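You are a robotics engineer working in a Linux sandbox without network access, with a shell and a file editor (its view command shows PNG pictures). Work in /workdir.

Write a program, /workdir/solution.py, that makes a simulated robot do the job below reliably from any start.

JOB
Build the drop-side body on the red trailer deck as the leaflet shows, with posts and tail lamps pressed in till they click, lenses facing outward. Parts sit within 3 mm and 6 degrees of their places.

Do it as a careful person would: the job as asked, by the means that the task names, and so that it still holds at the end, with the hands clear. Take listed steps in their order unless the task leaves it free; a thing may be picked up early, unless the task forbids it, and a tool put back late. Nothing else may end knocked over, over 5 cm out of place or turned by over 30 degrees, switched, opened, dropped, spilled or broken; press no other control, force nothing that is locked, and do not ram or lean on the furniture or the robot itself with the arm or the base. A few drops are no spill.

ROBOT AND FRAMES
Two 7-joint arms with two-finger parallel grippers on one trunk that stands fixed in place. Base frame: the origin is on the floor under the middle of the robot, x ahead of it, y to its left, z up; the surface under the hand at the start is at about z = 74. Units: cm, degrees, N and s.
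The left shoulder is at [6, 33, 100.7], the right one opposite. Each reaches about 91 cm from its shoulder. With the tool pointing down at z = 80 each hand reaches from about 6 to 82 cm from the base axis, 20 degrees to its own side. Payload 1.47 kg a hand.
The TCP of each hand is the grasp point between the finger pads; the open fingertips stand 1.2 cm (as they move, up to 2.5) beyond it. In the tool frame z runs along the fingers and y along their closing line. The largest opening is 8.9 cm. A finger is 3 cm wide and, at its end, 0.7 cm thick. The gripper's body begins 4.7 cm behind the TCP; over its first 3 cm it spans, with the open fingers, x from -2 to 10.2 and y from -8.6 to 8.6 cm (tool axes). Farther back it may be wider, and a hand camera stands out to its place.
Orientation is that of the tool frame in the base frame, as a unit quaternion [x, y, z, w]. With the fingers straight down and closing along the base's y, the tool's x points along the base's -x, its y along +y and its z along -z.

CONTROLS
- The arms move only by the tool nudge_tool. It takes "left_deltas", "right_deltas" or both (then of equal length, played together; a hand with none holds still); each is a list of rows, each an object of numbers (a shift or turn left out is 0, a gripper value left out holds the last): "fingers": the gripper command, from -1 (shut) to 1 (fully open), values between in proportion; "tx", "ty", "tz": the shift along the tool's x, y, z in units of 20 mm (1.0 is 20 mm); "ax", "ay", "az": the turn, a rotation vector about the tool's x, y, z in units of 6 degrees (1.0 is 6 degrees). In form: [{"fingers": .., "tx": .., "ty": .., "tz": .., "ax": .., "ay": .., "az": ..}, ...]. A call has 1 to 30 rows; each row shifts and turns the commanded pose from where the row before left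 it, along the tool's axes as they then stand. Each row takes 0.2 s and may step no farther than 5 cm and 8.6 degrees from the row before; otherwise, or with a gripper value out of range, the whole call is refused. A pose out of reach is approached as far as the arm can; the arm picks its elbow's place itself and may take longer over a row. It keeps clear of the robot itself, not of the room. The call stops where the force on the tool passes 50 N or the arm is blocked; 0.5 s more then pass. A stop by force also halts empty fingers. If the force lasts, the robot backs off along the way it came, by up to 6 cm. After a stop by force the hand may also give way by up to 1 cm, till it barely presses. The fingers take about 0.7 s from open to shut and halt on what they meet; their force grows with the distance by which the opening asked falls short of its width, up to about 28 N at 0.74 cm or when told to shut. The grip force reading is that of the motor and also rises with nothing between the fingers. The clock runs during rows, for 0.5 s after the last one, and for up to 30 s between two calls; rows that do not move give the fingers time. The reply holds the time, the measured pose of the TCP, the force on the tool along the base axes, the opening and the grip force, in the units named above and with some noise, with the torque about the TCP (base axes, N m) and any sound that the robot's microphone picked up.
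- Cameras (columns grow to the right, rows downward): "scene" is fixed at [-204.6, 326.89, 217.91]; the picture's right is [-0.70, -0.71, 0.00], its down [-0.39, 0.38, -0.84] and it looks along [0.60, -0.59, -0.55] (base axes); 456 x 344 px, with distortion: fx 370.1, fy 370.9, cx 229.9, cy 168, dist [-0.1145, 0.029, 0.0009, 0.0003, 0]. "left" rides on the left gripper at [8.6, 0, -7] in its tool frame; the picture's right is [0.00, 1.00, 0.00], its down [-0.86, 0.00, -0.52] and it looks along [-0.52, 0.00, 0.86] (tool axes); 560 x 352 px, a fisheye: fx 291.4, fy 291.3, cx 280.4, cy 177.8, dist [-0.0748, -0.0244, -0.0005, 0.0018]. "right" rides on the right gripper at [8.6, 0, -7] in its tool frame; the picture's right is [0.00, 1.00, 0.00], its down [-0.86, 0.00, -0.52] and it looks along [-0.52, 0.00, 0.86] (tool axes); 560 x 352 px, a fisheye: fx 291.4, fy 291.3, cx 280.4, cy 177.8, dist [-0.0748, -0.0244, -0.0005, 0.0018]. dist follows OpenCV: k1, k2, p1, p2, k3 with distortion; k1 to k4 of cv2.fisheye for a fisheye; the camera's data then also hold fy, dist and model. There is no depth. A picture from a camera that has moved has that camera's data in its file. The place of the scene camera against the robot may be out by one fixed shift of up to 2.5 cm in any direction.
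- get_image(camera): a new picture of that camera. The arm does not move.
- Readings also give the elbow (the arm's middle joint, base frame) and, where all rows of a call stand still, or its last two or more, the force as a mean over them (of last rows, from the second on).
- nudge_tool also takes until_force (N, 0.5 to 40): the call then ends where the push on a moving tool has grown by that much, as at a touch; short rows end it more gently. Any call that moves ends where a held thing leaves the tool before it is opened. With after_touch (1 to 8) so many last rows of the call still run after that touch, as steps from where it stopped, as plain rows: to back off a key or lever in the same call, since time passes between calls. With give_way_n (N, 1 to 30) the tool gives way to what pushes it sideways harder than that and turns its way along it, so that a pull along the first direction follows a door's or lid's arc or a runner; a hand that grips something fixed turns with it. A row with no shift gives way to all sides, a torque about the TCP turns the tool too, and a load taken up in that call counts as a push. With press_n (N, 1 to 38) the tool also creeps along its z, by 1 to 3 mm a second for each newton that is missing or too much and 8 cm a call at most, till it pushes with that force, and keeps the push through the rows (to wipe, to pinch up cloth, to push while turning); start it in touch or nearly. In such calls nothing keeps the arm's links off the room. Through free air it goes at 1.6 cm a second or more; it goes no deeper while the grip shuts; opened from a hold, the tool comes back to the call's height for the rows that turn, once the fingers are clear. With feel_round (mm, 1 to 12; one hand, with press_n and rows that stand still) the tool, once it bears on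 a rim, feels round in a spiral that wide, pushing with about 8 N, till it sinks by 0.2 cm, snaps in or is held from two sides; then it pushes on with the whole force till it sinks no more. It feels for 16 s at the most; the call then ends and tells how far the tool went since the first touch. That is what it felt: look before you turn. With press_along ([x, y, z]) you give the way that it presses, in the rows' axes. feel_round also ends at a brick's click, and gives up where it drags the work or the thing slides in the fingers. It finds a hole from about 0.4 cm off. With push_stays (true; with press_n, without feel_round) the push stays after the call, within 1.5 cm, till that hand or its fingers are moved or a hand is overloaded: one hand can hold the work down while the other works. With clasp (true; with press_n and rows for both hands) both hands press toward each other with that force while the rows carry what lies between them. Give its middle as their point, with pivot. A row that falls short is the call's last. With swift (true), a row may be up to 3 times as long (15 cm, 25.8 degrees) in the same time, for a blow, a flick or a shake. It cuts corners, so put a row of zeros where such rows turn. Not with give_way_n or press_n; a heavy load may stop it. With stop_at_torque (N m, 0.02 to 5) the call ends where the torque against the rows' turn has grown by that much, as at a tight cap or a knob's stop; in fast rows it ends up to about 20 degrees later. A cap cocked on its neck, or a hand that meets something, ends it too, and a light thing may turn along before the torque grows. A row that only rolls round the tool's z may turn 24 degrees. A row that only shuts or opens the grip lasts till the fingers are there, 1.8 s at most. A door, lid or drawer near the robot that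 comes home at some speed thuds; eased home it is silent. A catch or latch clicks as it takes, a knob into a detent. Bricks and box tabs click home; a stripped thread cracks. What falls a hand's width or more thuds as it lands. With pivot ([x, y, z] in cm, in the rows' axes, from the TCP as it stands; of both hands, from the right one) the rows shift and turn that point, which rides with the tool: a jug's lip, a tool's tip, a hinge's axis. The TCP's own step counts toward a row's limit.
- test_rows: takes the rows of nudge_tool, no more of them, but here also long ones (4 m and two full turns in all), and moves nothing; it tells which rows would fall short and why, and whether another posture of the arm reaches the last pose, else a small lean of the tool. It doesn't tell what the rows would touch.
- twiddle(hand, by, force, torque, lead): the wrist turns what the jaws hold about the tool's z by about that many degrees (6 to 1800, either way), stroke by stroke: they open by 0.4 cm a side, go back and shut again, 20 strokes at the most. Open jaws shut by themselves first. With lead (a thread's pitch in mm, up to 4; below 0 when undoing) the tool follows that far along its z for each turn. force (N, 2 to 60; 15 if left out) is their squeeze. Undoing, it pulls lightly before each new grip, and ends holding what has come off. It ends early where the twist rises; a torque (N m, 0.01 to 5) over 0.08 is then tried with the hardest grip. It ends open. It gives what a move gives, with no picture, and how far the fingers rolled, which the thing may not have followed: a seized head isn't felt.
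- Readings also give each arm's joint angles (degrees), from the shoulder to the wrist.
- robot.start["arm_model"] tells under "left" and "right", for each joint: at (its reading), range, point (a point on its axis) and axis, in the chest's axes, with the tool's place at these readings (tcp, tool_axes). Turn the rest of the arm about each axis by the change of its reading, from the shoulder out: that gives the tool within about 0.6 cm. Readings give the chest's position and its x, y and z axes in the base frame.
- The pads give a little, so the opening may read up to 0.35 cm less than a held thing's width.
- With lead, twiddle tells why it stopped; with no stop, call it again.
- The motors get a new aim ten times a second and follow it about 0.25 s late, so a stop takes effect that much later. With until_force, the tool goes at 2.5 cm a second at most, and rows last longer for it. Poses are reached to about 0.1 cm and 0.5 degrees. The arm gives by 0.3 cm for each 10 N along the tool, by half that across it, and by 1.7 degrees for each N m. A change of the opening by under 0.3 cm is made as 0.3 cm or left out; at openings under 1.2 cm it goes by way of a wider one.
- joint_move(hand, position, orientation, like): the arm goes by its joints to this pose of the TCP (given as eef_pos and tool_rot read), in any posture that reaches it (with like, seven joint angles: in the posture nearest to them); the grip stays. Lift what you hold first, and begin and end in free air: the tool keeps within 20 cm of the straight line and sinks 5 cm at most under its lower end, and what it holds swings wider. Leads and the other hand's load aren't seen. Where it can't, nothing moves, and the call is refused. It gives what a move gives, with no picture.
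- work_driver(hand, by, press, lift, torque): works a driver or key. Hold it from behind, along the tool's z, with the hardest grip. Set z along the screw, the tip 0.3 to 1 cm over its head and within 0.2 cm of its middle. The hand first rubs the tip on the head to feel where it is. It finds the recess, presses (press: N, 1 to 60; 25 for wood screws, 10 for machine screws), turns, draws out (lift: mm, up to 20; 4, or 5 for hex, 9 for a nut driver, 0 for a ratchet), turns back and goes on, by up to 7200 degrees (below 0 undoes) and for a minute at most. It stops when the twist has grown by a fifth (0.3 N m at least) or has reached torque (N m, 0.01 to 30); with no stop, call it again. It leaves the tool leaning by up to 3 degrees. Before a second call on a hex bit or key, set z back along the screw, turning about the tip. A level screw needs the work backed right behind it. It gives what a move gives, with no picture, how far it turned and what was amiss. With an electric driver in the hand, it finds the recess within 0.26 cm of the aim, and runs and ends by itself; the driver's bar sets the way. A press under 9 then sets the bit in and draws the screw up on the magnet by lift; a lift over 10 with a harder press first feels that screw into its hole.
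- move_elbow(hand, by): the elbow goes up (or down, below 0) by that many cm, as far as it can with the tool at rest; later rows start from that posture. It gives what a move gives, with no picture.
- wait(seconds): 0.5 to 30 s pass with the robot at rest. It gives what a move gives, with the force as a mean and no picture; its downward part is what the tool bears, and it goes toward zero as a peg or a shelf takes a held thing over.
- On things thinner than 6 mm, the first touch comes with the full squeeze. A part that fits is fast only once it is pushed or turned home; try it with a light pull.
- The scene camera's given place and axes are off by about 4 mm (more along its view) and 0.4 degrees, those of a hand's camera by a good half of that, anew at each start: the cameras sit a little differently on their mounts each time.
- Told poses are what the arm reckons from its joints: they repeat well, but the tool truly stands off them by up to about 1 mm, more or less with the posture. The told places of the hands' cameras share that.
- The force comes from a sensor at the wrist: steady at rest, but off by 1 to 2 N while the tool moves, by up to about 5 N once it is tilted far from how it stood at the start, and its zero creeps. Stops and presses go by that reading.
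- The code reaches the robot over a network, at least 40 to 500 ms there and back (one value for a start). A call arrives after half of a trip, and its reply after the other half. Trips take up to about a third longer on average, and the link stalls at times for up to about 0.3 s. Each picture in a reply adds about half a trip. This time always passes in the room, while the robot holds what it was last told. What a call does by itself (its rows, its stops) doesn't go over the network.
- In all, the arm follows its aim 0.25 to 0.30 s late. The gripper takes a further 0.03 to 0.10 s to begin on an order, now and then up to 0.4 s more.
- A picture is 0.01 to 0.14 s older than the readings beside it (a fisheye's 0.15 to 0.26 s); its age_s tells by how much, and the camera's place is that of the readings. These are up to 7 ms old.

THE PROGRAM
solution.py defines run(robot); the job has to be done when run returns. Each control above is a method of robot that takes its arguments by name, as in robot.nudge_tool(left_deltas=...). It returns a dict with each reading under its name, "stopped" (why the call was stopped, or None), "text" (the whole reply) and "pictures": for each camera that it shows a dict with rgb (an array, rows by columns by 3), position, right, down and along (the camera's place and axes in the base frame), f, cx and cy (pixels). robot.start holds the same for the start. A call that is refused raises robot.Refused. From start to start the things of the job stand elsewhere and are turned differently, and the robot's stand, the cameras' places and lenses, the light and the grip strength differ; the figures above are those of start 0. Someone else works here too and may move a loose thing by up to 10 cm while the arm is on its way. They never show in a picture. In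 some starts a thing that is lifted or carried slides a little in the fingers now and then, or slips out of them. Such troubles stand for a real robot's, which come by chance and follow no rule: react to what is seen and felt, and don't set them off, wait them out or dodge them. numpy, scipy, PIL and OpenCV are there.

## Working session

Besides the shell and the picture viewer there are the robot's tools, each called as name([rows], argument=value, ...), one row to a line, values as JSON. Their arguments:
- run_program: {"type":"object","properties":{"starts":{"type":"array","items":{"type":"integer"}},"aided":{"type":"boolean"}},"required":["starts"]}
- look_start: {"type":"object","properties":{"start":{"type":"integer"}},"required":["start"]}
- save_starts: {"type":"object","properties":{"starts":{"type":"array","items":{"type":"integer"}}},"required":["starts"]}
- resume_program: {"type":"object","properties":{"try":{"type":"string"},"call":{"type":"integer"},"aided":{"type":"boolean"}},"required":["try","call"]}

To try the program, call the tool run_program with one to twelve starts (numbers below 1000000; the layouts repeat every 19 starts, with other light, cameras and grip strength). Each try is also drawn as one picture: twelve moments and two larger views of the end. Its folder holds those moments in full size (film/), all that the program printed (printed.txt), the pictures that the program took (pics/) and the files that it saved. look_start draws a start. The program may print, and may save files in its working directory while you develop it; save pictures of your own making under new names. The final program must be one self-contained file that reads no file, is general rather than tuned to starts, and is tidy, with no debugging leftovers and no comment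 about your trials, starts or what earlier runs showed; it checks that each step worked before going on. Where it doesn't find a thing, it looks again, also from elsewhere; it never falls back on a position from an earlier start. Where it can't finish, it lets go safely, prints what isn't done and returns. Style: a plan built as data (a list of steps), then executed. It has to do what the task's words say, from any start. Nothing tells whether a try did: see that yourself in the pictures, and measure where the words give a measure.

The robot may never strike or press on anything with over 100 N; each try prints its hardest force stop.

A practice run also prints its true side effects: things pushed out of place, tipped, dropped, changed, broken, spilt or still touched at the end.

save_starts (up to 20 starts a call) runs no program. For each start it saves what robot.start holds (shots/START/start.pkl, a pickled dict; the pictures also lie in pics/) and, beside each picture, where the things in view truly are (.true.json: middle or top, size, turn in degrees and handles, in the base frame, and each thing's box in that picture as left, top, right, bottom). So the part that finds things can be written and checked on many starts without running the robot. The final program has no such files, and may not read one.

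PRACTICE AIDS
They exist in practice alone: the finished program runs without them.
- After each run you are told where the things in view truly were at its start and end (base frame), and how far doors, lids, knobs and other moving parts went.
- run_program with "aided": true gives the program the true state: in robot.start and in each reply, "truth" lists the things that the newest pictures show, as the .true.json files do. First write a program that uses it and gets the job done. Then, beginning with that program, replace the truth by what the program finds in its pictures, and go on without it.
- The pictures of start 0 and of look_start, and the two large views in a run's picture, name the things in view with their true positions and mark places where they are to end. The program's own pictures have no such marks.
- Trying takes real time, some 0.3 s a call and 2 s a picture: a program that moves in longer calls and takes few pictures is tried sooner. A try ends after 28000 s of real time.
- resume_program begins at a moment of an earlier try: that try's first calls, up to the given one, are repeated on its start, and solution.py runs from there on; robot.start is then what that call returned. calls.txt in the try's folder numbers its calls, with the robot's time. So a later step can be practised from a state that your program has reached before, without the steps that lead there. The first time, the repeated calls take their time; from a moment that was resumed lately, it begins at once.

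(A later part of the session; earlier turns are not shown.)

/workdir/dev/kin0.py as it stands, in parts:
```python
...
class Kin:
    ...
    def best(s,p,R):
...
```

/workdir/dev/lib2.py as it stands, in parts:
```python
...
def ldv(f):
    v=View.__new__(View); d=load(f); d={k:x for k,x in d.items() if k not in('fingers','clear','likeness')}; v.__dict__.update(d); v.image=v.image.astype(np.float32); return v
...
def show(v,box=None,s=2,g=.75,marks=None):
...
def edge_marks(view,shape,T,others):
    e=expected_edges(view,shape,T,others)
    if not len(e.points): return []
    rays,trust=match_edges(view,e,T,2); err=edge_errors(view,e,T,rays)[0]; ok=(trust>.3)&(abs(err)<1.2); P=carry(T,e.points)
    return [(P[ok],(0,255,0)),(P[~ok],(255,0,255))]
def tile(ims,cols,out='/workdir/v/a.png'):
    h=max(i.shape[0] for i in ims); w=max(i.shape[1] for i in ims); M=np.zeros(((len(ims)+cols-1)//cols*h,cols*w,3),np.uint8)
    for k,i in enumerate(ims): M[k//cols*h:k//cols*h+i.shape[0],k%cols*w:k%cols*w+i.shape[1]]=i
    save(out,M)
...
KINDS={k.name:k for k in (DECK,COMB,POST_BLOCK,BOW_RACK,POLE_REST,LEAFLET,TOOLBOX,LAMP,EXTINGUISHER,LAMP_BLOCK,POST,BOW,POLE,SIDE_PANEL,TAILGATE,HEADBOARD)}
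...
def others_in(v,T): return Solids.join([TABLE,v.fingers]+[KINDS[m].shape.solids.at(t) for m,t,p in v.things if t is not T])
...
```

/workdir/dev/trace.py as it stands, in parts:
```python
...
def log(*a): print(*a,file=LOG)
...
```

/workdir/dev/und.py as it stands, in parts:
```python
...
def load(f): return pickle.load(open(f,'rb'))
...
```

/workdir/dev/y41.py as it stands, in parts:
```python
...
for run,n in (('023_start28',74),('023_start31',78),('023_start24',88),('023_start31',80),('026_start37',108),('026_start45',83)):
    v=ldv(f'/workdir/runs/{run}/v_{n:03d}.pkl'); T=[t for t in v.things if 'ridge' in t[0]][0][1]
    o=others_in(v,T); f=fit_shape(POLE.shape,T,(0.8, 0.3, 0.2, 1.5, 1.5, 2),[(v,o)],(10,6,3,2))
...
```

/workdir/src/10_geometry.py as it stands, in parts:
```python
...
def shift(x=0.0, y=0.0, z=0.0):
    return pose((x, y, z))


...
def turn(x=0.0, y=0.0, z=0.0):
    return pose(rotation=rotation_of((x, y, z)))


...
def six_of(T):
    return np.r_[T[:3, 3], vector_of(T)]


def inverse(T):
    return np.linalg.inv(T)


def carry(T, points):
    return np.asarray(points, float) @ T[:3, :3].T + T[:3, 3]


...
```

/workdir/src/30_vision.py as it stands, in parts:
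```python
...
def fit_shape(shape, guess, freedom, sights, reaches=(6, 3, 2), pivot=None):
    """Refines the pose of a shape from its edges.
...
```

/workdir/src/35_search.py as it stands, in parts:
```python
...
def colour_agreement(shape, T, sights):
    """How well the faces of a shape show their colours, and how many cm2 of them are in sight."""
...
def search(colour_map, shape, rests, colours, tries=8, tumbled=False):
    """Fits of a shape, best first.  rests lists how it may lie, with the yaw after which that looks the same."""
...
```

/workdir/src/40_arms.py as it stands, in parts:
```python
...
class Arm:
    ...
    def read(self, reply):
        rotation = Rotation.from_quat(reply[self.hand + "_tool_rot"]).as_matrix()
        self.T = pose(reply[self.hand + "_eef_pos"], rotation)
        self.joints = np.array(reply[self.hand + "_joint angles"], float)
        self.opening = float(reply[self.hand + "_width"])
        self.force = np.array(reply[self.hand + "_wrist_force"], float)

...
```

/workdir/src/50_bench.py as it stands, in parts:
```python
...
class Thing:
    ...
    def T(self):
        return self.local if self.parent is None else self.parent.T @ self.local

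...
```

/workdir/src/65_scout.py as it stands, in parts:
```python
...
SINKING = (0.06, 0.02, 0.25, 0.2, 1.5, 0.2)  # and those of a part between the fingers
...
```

```bash
cd /workdir/dev; cat > y42.py <<'EOF'
from lib2 import *
ims=[]
for run,n in (('027_start42',18),('027_start49',18),('027_start42',28)):
    v=ldv(f'/workdir/runs/{run}/v_{n:03d}.pkl'); nme,T,p=[t for t in v.things if t[2]=='Arm'][0]; k=KINDS[nme]; g=v.grip; o=others_in(v,T); best=None
    for slope in (-60,-20,0,20,60):
      for drop in (0,.35,.7,1.1):
        pv=g@turn(y=slope); f=fit_shape(k.shape,T@pv@shift(z=drop)@inverse(pv),SINKING,[(v,o)],(6,3,2),pv); s=six_of(inverse(T@g)@f.T@g)
        ca=colour_agreement(k.shape,f.T,[(v,o)])[0]
        if f.support>.4 or drop==0 and slope==0: print(run,n,slope,drop,s,'%.2f %.0f col %.2f'%(f.support,f.amount,ca))
        sc=f.support-.3*np.linalg.norm(s[:3])
        if best is None or sc>best[0]: best=(sc,f.T)
    c=carry(T,k.shape.centre)
    ims+=[show(v,(c,150,110),4,g=.55,marks=edge_marks(v,k.shape,X,o)) for X in (T,best[1])]
tile(ims,2)
EOF
OMP_NUM_THREADS=1 python y42.py
```

```text
027_start42 18 -60 0 [-0.13 -0.    0.03  0.01  0.64 -0.01] 0.64 55 col 0.79
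027_start42 18 -60 0.35 [-0.28 -0.    0.17  0.01  1.19 -0.01] 0.61 54 col 0.79
027_start42 18 -60 0.7 [-0.41 -0.    0.28  0.01  1.52 -0.01] 0.57 46 col 0.79
027_start42 18 -60 1.1 [-0.59  0.    0.44  0.    2.32 -0.01] 0.82 47 col 0.79
027_start42 18 -20 0 [-0.09 -0.    0.21  0.   -1.3   0.  ] 0.65 51 col 0.81
027_start42 18 -20 0.35 [-0.14 -0.    0.28  0.01 -1.65  0.  ] 0.67 51 col 0.81
027_start42 18 -20 0.7 [-0.19 -0.    0.34  0.   -1.86 -0.  ] 0.67 50 col 0.81
027_start42 18 0 0 [-0.01 -0.    0.05  0.01 -0.94 -0.  ] 0.70 51 col 0.80
027_start42 18 0 0.35 [-0.03 -0.    0.18  0.   -1.72  0.  ] 0.66 51 col 0.80
027_start42 18 20 0 [-0.03 -0.   -0.07  0.02  0.44 -0.01] 0.59 52 col 0.79
027_start42 18 60 0 [-0.07 -0.   -0.04  0.01  0.72 -0.01] 0.61 56 col 0.79
027_start49 18 -60 0 [-0.12 -0.    0.07  0.    0.35  0.  ] 0.73 57 col 0.81
027_start49 18 -60 0.35 [-0.27 -0.    0.19  0.    0.86  0.  ] 0.83 48 col 0.79
027_start49 18 -60 0.7 [-0.43 -0.    0.31  0.    1.69  0.  ] 0.84 49 col 0.79
027_start49 18 -60 1.1 [-0.64  0.    0.48 -0.01  2.71  0.  ] 0.81 49 col 0.82
027_start49 18 -20 0 [-0.09 -0.    0.19 -0.01 -1.26  0.01] 0.72 52 col 0.82
027_start49 18 -20 0.35 [-0.13 -0.    0.26 -0.01 -1.62  0.01] 0.71 52 col 0.82
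027_start49 18 0 0 [-0.02  0.    0.13 -0.01 -1.29  0.  ] 0.70 52 col 0.81
027_start49 18 0 0.35 [-0.03 -0.    0.16 -0.01 -1.59  0.01] 0.71 52 col 0.81
027_start49 18 20 0 [ 0.01  0.    0.09 -0.   -1.37  0.  ] 0.70 52 col 0.82
027_start49 18 60 0 [-0.04 -0.   -0.03  0.    0.26  0.  ] 0.61 53 col 0.79
027_start42 28 -60 0 [-0.07 -0.    0.02  0.01  1.23 -0.01] 0.63 68 col 0.79
027_start42 28 -60 0.35 [-0.14  0.    0.09  0.01  1.7  -0.01] 0.62 69 col 0.78
027_start42 28 -60 0.7 [-0.21  0.    0.16 -0.    2.04 -0.01] 0.60 69 col 0.78
027_start42 28 -20 0 [ 0.01 -0.   -0.06  0.01  0.94 -0.01] 0.65 67 col 0.79
027_start42 28 -20 0.35 [-0.1   0.    0.27 -0.01 -0.24  0.  ] 0.60 65 col 0.84
027_start42 28 -20 0.7 [-0.14  0.    0.31 -0.   -0.18 -0.  ] 0.60 63 col 0.84
027_start42 28 0 0 [-0.   -0.   -0.06  0.01  1.08 -0.01] 0.62 68 col 0.79
027_start42 28 0 0.35 [-0.02  0.    0.2  -0.   -0.76 -0.  ] 0.57 63 col 0.81
027_start42 28 20 0 [-0.01 -0.   -0.04  0.01  1.11 -0.01] 0.63 68 col 0.79
027_start42 28 20 0.35 [ 0.03  0.    0.15 -0.   -1.04 -0.  ] 0.55 63 col 0.83
027_start42 28 60 0 [-0.03 -0.   -0.02  0.01  1.17 -0.01] 0.62 68 col 0.79
027_start42 28 60 0.35 [ 0.11 -0.    0.08  0.   -1.25 -0.  ] 0.53 64 col 0.84
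```

View /workdir/v/a.png

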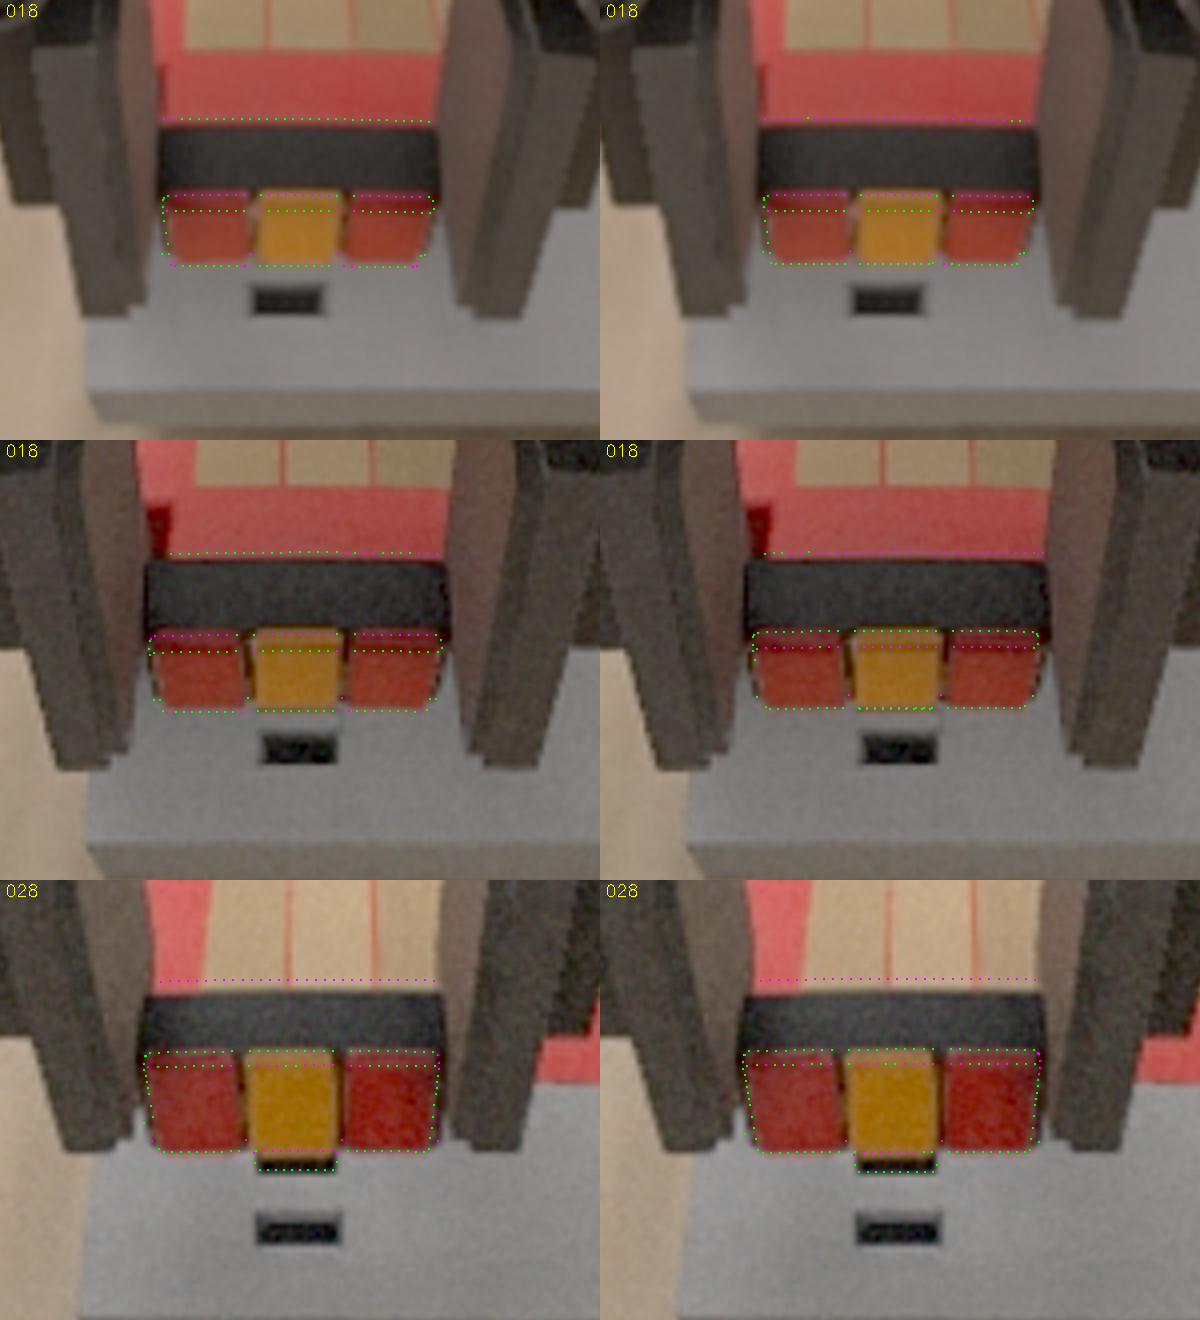

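```bash
cd /workdir/dev; cat > y43.py <<'EOF'
import glob,re,numpy as np,collections
tot=collections.Counter()
for run in sorted(glob.glob('/workdir/runs/02[1-7]_*')):
    L=open(run+'/log.txt').read().split('\n'); cur=''; prev=''
    for i,l in enumerate(L):
        m=re.match(r'([A-Z]{4,}) (.*?) (left|right) lean (\d+)',l)
        if m: prev=cur; cur='%s %s %s%s'%(m[1][:4],m[2][-6:],m[3][0],m[4])
        if l.startswith('  fit load'):
            s=[float(x) for x in re.search(r'\[(.*?)\]',l)[1].split()]; tot[cur.split()[1]]+=1
            if np.linalg.norm(s[:3])>.2 or abs(s[4])>2.5:
                o=''
                for x in L[i+1:i+22]:
                    if re.match(r'[A-Z]{4,} ',x) or 'fit load' in x: break
                    if 'inserted' in x: o+=x[10:]
                    if 'snap' in x: o+=' snap'
                    if ' p8 ' in x: o+=' feel'
                    if 'SIDE' in x or 'misfit' in x or 'TROUBLE' in x: o+=x[1:32]
                print(run[14:].replace('_start','/'),cur,'<',prev.split()[-1],'x%.2f z%.2f a%.1f'%(s[0],s[2],s[4]),o)
print(tot)
EOF
python y43.py; python - <<'EOF'
import json
for t in json.load(open('/workdir/shots/3/pics/000_left.true.json'))['things']:
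    if 'lamp' in t['name']: print(t)
EOF
```

```text
021/1 OFFE l lamp l43 < l0 x-0.27 z0.22 a-0.8 
021/1 TAKE l lamp r47 < l43 x0.06 z-0.14 a5.7 
023/24 OFFE of bow r74 < r7 x-0.50 z0.15 a9.4 
023/28 SEAT l lamp r15 < r56 x-0.45 z0.32 a1.3  True [0.13 0.03 0.53] snap
023/29 SEAT l lamp r0 < r47 x-0.02 z0.26 a-0.7  True [0.07 0.06 0.26] snap
023/29 SEAT post r0 < r0 x0.00 z0.26 a-0.2  feel True [0.19 -0.00 0.16] snap
023/30 SEAT l lamp l15 < l56 x-0.08 z0.27 a-1.7  feel True [0.02 0.22 0.06] snap
023/30 SEAT post r15 < r15 x-0.23 z0.26 a0.9  feel True [-0.06 -0.24 -0.06] snap
023/30 SEAT  panel l15 < l15 x-0.04 z0.26 a-0.6  feel True [-0.03 0.04 0.09] misfit 0.04 1.4
023/30 SEAT dboard r0 < r47 x-0.10 z0.48 a-1.3  feel False [-0.66 0.12 0.88]
023/30 SEAT dboard r0 < r47 x0.04 z-0.05 a2.8  feel True [-0.13 0.07 1.41] misfit 0.21 1.8
023/30 SEAT of bow r0 < r0 x0.01 z-0.00 a3.1  feel True [0.09 -0.00 -0.10] misfit 0.13 0.5
025/30 SEAT dboard r0 < r47 x-0.02 z0.45 a-1.3  SIDE [0.34 -0.15 0.37] 1.1 tru True [0.07 -0.04 0.04] misfit 0.03 0.5
026/20 SEAT l lamp r0 < r47 x-0.35 z0.40 a2.2  feel True [-0.01 0.48 -0.09] snap
026/20 SEAT post r0 < r0 x-0.01 z0.31 a0.7  True [0.00 0.11 0.77] snap
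026/33 REST l lamp l0 < l0 x-0.12 z0.26 a-10.3 
026/33 SEAT post r15 < r15 x-0.11 z0.32 a1.5  True [0.10 0.02 -0.07] snap
026/34 SEAT  panel l0 < l0 x-0.00 z0.29 a1.0  SIDE [0.05 0.06 0.22] 1.9  feel True [0.04 0.08 -0.17] misfit 0.04 0.7
026/35 SEAT e pole r0 < r20 x-0.00 z0.27 a-0.9  SIDE [0.23 -0.09 0.09] 0.8  True [0.03 0.06 -0.11] misfit 0.08 0.3
026/36 SEAT l lamp r15 < r69 x-0.90 z0.73 a13.6  True [0.01 -0.01 0.64] snap
026/36 SEAT post r15 < r15 x-0.09 z0.25 a0.2  snap feel True [-0.01 -0.11 -0.17]
026/37 OFFE l lamp l49 < l0 x-0.24 z0.07 a-0.3 
026/37 SEAT post r15 < r15 x-0.08 z0.26 a1.1  True [0.05 0.00 -0.07] snap
026/37 SEAT ilgate r15 < r20 x-0.01 z-0.51 a-17.4  SIDE [0.01 0.02 -0.02] 0.1  feel feel False [0.69 -1.17 3.48]
026/37 SEAT ilgate r15 < r20 x0.01 z-0.28 a1.0  SIDE [-0.08 -0.04 -0.05] 0.5  feel feel False [0.09 0.20 3.84]
026/37 SEAT ilgate r15 < r15 x0.09 z0.25 a0.3  SIDE [-0.01 -0.05 -0.00] 0.1  feel False [-0.54 -0.27 3.82]
026/45 OFFE l lamp r43 < r0 x-0.10 z0.24 a-0.2 
026/45 SEAT post r15 < r15 x-0.08 z0.25 a0.0  True [0.05 0.01 0.03] snap
026/45 SEAT e pole r0 < r0 x-0.00 z0.35 a-1.2  SIDE [0.09 0.04 0.01] 1.1  True [0.04 0.07 -0.07] misfit 0.07 0.4
027/40 SEAT e pole l0 < l20 x-0.00 z0.29 a-0.8  SIDE [-0.17 -0.15 0.17] 0.9  True [0.07 -0.03 -0.02] misfit 0.10 0.3
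027/42 SEAT l lamp l15 < l56 x-0.58 z0.44 a2.3  True [0.03 -0.07 0.49] TROUBLE the tail lamp is not i
027/43 OFFE l lamp l43 < l0 x0.09 z-0.32 a4.3 
027/44 OFFE l lamp l43 < l0 x-0.29 z0.19 a-1.3 
027/44 SEAT post r15 < r15 x-0.12 z0.32 a0.5  True [0.01 0.01 0.82] snap
027/47 OFFE l lamp l49 < l0 x-0.21 z0.24 a0.1 
027/47 SEAT post r15 < r15 x-0.12 z0.31 a0.8  feel True [-0.06 0.09 0.13] snap
027/47 SEAT  panel l0 < l6 x-0.00 z0.27 a-0.9  TROUBLE there is no clear way  SIDE [0.11 0.05 -0.06] 0.1  feel feel feel True [0.17 0.10 0.71]
027/48 SEAT  panel l0 < l0 x-0.00 z0.68 a-0.1  SIDE [-0.08 -0.02 0.07] 0.8  True [0.03 0.05 0.04] misfit 0.04 1.3
027/48 SEAT  panel r15 < r26 x0.10 z0.59 a-0.2  SIDE [-0.25 -0.02 0.36] 3.5  True [0.06 -0.01 0.06]
027/48 SEAT of bow r0 < r0 x-0.00 z0.52 a0.3  SIDE [0.01 0.07 -0.19] 0.7  True [0.05 0.03 -0.03] misfit 0.11 0.2
027/49 SEAT l lamp l15 < l56 x-0.42 z0.30 a1.7  True [0.02 -0.03 0.65] TROUBLE the tail lamp is not i
027/50 SEAT uisher l30 < l30 x0.08 z-0.31 a-1.5  True [-0.01 -0.02 0.46] misfit 0.05 0.1
027/55 SEAT post r0 < r0 x-0.03 z0.29 a0.3  True [0.02 0.03 0.08] snap
027/55 SEAT post r15 < r15 x-0.06 z0.25 a0.2  True [0.00 0.00 0.02] snap
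027/55 SEAT ilgate l15 < l15 x-0.11 z0.29 a0.1  TROUBLE there is no clear way  SIDE [-0.14 -0.09 0.13] 3.0  True [0.01 -0.03 0.03] misfit 0.10 1.0
027/55 SEAT of bow r15 < r15 x-0.05 z0.31 a0.4  TROUBLE there is no clear way  TROUBLE there is no clear way  TROUBLE there is no clear way  SIDE [0.11 0.07 -0.57] 4.9  True [0.04 0.04 0.10] misfit 0.08 0.5
Counter({'post': 135, 'l': 112, 'panel': 92, 'of': 65, 'ilgate': 40, 'dboard': 30, 'e': 26, 'oolbox': 24, 'uisher': 23})
```

```bash
cd /workdir && ls . src dev runs | head -150 && wc -l src/* && cat build.sh
```

```text
.:
__pycache__
build.sh
dev
mont.py
pics
runs
shots
solution.py
src
start0
v

dev:
base0.py
cal19.pkl
cal19b.pkl
cal3.pkl
drop.off
e1.py
e10.py
e11.py
e12.py
e13.py
e14.py
e15.py
e16.py
e17.py
e18.py
e19.py
e2.py
e20.py
e21.py
e22.py
e23.py
e3.py
ed.py
ex1.py
ex2.py
ex3.py
ex4.py
fing.pkl
kin0.py
lg.py
lg.sh
lib.py
lib2.py
r1.py
r2.py
r3.py
r4.py
r5.py
r6.py
reach.py
resume.txt
rr.sh
t1.py
t10.py
t11.py
t2.py
t3.py
t4.py
t5.py
t6.py
t7.py
t8.py
t9.py
trace.py
u1.py
u2.py
u3.py
u4.py
und.py
w0.pkl
w1.pkl
w10.pkl
w11.pkl
w12.pkl
w13.pkl
w14.pkl
w15.pkl
w16.pkl
w17.pkl
w18.pkl
w2.pkl
w3.pkl
w4.pkl
w5.pkl
w6.pkl
w7.pkl
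w8.pkl
w9.pkl
x1.py
x2.py
x3.py
xb.py
y1.py
y10.py
y11.py
y12.py
y13.py
y14.py
y15.py
y16.py
y17.py
y18.py
y19.py
y2.py
y20.py
y21.py
y22.py
y23.py
y24.py
y25.py
y26.py
y27.py
y28.py
y29.py
y3.py
y30.py
y31.py
y32.py
y33.py
y34.py
y35.py
y36.py
y37.py
y38.py
y39.py
y4.py
y40.py
y41.py
y42.py
y43.py
y44.py
y5.py
y6.py
y7.py
y8.py
y9.py

runs:
002_start3
003_start3
004_start3
005_start3
006_start3
007_start3
008_start3
009_start3
   284 src/10_geometry.py
   143 src/20_shapes.py
   200 src/25_kinds.py
   258 src/30_vision.py
   295 src/35_search.py
    46 src/37_calibration.py
   182 src/40_arms.py
    85 src/50_bench.py
   259 src/60_routes.py
    66 src/62_travel.py
   304 src/65_scout.py
   268 src/70_builder.py
  2390 total
#!/bin/bash
# build.sh [extra dev files...]
cd /workdir; cat src/*.py "$@" > solution.py; python -m py_compile solution.py && wc -l solution.py
```

```bash
cd /workdir && cat src/70_builder.py
```

```text
# ---------------------------------------------------------------- building

CLICK_FORCES = (26, 34)
ATTEMPTS = 12


class Builder:
    """Carries out the moves of the parts, and checks each."""

    def __init__(self, robot):
        left, right = arms = [Arm(robot, hand) for hand in HANDS]
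        left.partner, right.partner = right, left
        self.bench = Bench(arms)
        self.pilot = Pilot(self.bench)
        self.scout = Scout(self.bench, self.pilot)
        self.dragged = np.zeros(3)

    # ---- holding and letting go

    def grasp(self, thing, move):
        """Brings the open hand to its grip and shuts it."""
        arm, grip = move.arm, move.grip
        if arm.partner.load is None:
            self.pilot.park(arm.partner)
        if abs(arm.opening - grip.opening) > 0.2:
            arm.set_fingers(grip.opening)
        self.pilot.travel(arm, hover(thing.T @ grip.tool))
        self.scout.confirm_part(arm.look(), thing)
        tool = thing.T @ grip.tool
        arrived = arm.slide(threshold(tool), tool, pace=1.0, until_force=7) or distance(arm.T, tool) < 0.25
        if arrived:
            arm.set_fingers(0)
        if not (arrived and grip.closes_at(arm.opening)):
            self.withdraw(arm, grip.opening)
            raise Trouble("the fingers missed the %s" % thing.kind.name)

    @staticmethod
    def withdraw(arm, opening):
        arm.load = arm.grip = None
        arm.set_fingers(opening)
        arm.slide(threshold(arm.aim), hover(arm.aim), pace=1.5)

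    def release(self, arm, parent):
        arm.load.put(arm.load.T, parent)
        self.withdraw(arm, arm.grip.opening)

    @staticmethod
    def adopt(move):
        """Of the symmetric ways to describe how the part is held, takes the one that this move has."""
        arm, part = move.arm, move.arm.load
        part.local, arm.grip = part.kind.twin_near(part.local, inverse(move.grip.tool)), move.grip

    # ---- the moves

    def take(self, part, move):
        arm, giver = move.arm, part.parent
        if part.kind is POLE and giver not in (move.arm.partner, self.bench.deck):
            self.scout.misfit(self.scout.side_view(arm, part), part)
        self.grasp(part, move)
        part.socket, part.seat = (giver, part.local) if isinstance(giver, Thing) else None, None
        off = six_of(inverse(arm.T) @ part.T @ move.grip.tool) * (1, 0, 1, 0, 1, 0)
        part.put(arm.T @ twist(off) @ inverse(move.grip.tool), arm)
        arm.load, arm.grip, arm.took_at = part, move.grip, arm.T
        if isinstance(giver, Arm):
            self.withdraw(giver, giver.grip.opening)
            self.pilot.park(giver)
        else:
            arm.slide(moved(arm.aim, (part.kind.entry + 1.8 if giver is self.bench.deck else 3.0) * UP), pace=1.0)

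    def offer(self, part, move):
        self.pilot.park(move.arm.partner)
        self.pilot.travel(move.arm, move.place @ move.grip.tool)
        self.scout.confirm_load(move.arm.look(), move.arm)

    def rest(self, part, move):
        arm = move.arm
        self.adopt(move)
        self.pilot.park(arm.partner)
        self.pilot.travel(arm, moved(move.place @ inverse(part.local), 2.5 * UP))
        self.scout.confirm_load(arm.look(), arm)
        goal = move.place @ inverse(part.local)
        arm.slide(moved(goal, 1.5 * UP), moved(goal, -0.5 * UP), pace=0.25, until_force=2.5)
        self.release(arm, None)
        part.put(moved(move.place, -0.04 * UP), None)

    def drag(self, holder, move):
        arm, by = move.arm, move.place[:3, 3] - holder.T[:3, 3]
        self.grasp(holder, move)
        start = arm.aim
        arm.slide(moved(start, drag_corner(by)), moved(start, by), pace=0.5, until_force=12)
        gone = (arm.T - start)[:3, 3] * (1, 1, 0)
        holder.put(moved(holder.T, gone), None)
        self.dragged += gone
        self.withdraw(arm, move.grip.opening)
        if np.linalg.norm(gone) < 0.5 * np.linalg.norm(by):
            raise Trouble("the %s does not budge" % holder.kind.name)

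    def sweep(self, part, move):
        arm, tool = move.arm, part.T @ move.grip.tool
        self.pilot.park(arm.partner)
        arm.set_fingers(0)
        self.pilot.travel(arm, hover(tool))
        if not arm.slide(threshold(tool), moved(tool, 0.5 * UP), moved(tool, -1.5 * UP), pace=0.4, until_force=2.5):
            arm.slide(moved(arm.aim, (move.place - part.T)[:3, 3]), pace=0.3, press_n=4, press_along=arm.downward)
        arm.slide(moved(arm.aim, 3 * UP), hover(moved(arm.aim, 2 * UP)), pace=1.5)
        part.put(move.place, None)
        part.lose()
        raise Trouble("the %s had to be pulled into the open" % part.kind.name)

    def seat(self, part, move):
        arm, deck, entry = move.arm, self.bench.deck, part.kind.entry
        self.adopt(move)
        self.pilot.park(arm.partner)
        for attempt in range(3):
            self.pilot.travel(arm, moved(deck.T @ move.seat @ inverse(part.local), (entry + 1.8) * UP))
            view = arm.look()
            self.scout.confirm(view, deck, (deck.T @ move.seat)[:3, 3])
            self.scout.confirm_load(view, arm, in_doubt=attempt > 0 or part.socket is None or part.kind is POLE)
            goal, part.socket = deck.T @ move.seat @ inverse(part.local), (deck, move.seat)
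            if self.insert(arm, goal, part.kind):
                break
            arm.slide(moved(arm.aim, (goal[2, 3] + entry + 1.8 - arm.aim[2, 3]) * UP), pace=1.0)
        else:
            raise Trouble("the %s does not go in" % part.kind.name)
        if part.kind.clicks:
            self.press(arm, CLICK_FORCES)
        self.release(arm, deck)
        part.local = move.seat
        if part.kind.clicks and not arm.clicked:
            self.press_from_above(arm, part)
        self.check_seat(part, move)

    @staticmethod
    def insert(arm, goal, kind):
        """Lowers the part into its socket, feeling for it if it lands on the rim; True if it got low enough."""
        enough = min(0.9, 0.6 * kind.entry + 0.1 * kind.clicks)
        arm.slide(moved(goal, (kind.entry + 1.3) * UP), pace=1.0)
        arm.clicked, height = False, np.inf
        while height - (arm.T[2, 3] - goal[2, 3]) > 0.3:
            arm.slide(moved(arm.aim, (goal[2, 3] - 0.6 - arm.aim[2, 3]) * UP), pace=0.3, until_force=5)
            height = arm.T[2, 3] - goal[2, 3]
            if height > enough:
                arm.slide(still=4, press_n=8, feel_round=4, press_along=arm.downward)
            if np.linalg.norm((arm.T - goal)[:2, 3]) > 0.55:
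                break
            if arm.T[2, 3] - goal[2, 3] <= enough:
                return True
        return False

    @staticmethod
    def press(arm, forces):
        """Pushes down, harder each time, till a click is heard."""
        for force in forces:
            if not arm.clicked:
                arm.slide(moved(arm.aim, -2.0 * UP), pace=0.15, until_force=force)

    def press_from_above(self, arm, part):
        """Pushes a part home with the shut fingers."""
        top = carry(part.T, part.kind.shape.face_points)[:, 2].max()
        tool = moved(arm.aim, np.r_[part.T[:2, 3], top + 1.5] - carry(arm.aim, (0, 0, fingertip(0))))
        arm.set_fingers(0)
        self.pilot.travel(arm, tool)
        arm.slide(moved(tool, -2.0 * UP), pace=0.3, until_force=5)
        self.press(arm, CLICK_FORCES)
        arm.slide(tool, hover(tool), pace=1.5)

    def check_seat(self, part, move):
        """Counts the part as fitted if it has clicked, or if the camera shows it in its place."""
        arm = move.arm
        if not (part.kind.clicks and arm.clicked):
            view = self.scout.side_view(arm, part) if part.kind is POLE else arm.look()
            if np.divide(self.scout.misfit(view, part), part.kind.slack).max() > 1 + 0.15 * part.refits:
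                part.refits += 1
                raise Trouble("the %s does not sit right" % part.kind.name)
        part.local = part.seat = move.seat

    # ---- the plan

    def open_seats(self, step):
        return [seat for seat in step.seats if not any(thing.seat is seat for thing in self.bench.things)]

    def next_moves(self, step, shunned):
        """The part of this step that is to be moved next, and its moves."""
        bench, seats = self.bench, self.open_seats(step)
        held = [arm.load for arm in bench.arms if arm.load is not None]
        parts = held or sorted((thing for thing in bench.things if thing.kind is step.kind and thing.seat is None),
                               key=lambda part: part.T[0, 3])
        plans = itertools.chain(((part, plan_moves(bench, part, seats, shunned)) for part in parts),
                                ((part, plan_set_down(bench, part.parent)) for part in held),
                                ((part, plan_sweep(bench, part)) for part in parts if part.parent is None))
        for part, moves in plans:
            if moves:
                return part, moves
        raise Impasse("no hand can bring a %s to its place" % step.kind.name)

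    def persist(self, work, attempts=ATTEMPTS):
        """Does a piece of work, beginning anew after each trouble."""
        for _ in range(attempts):
            try:
                for thing in self.bench.things:
                    if thing.lost:
                        self.scout.find_again(thing)
                return work()
            except Trouble as trouble:
                reason = str(trouble)
                print("Trying again:", reason)
        raise Impasse(reason)

    def fit_part(self, step, shunned):
        """Fits one more part of the step."""
        wanting = len(self.open_seats(step))
        while len(self.open_seats(step)) >= wanting:
            part, moves = self.next_moves(step, shunned)
            for move in moves:
                shunned.append(move.grip)
                getattr(self, move.act)(self.bench.comb if move.act == "drag" else part, move)
                shunned.pop()

    def return_comb(self):
        """Pushes the comb back to about where it stood."""
        def left_over(by):
            return np.linalg.norm(self.dragged + by)

        shifts = [np.array([x, y, 0.0]) for x in range(15) for y in range(-14, 15)]
        while left_over(0) > 2.5:
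            helpful = sorted((by for by in shifts if left_over(by) < left_over(0) - 1), key=left_over)
            move = next(drags(self.bench, self.bench.comb, helpful), None)
            if move is None:
                return
            self.drag(self.bench.comb, move)

    def carry_out(self, step):
        while self.open_seats(step):
            self.persist(partial(self.fit_part, step, []))
        if not any(thing.parent is self.bench.comb for thing in self.bench.things):
            with suppress(Impasse):
                self.persist(self.return_comb, 3)

    def stand_back(self):
        """Lays down whatever a hand still holds, and takes both hands away."""
        for arm in self.bench.arms:
            with suppress(Trouble):
                for move in plan_set_down(self.bench, arm) if arm.load is not None else []:
                    self.rest(arm.load, move)
            with suppress(Trouble):
                if arm.load is not None:
                    arm.slide(moved(arm.aim, (TABLE_Z - arm.aim[2, 3]) * UP), pace=0.5, until_force=3)
                    self.release(arm, None)
            with suppress(Trouble):
                self.pilot.park(arm)


def run(robot):
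    builder = Builder(robot)
    views = [View(arm.hand, robot.start["pictures"][arm.hand], arm.T, arm.mount, arm.balance)
             for arm in builder.bench.arms]
    try:
        builder.scout.survey(views)
        for step in PLAN:
            builder.carry_out(step)
    except (Impasse, Trouble, robot.Refused) as reason:
        print("Stopped: %s." % reason)
    builder.stand_back()
    for step in PLAN:
        if builder.open_seats(step):
            print("Not done: %d x %s." % (len(builder.open_seats(step)), step.kind.name))
```

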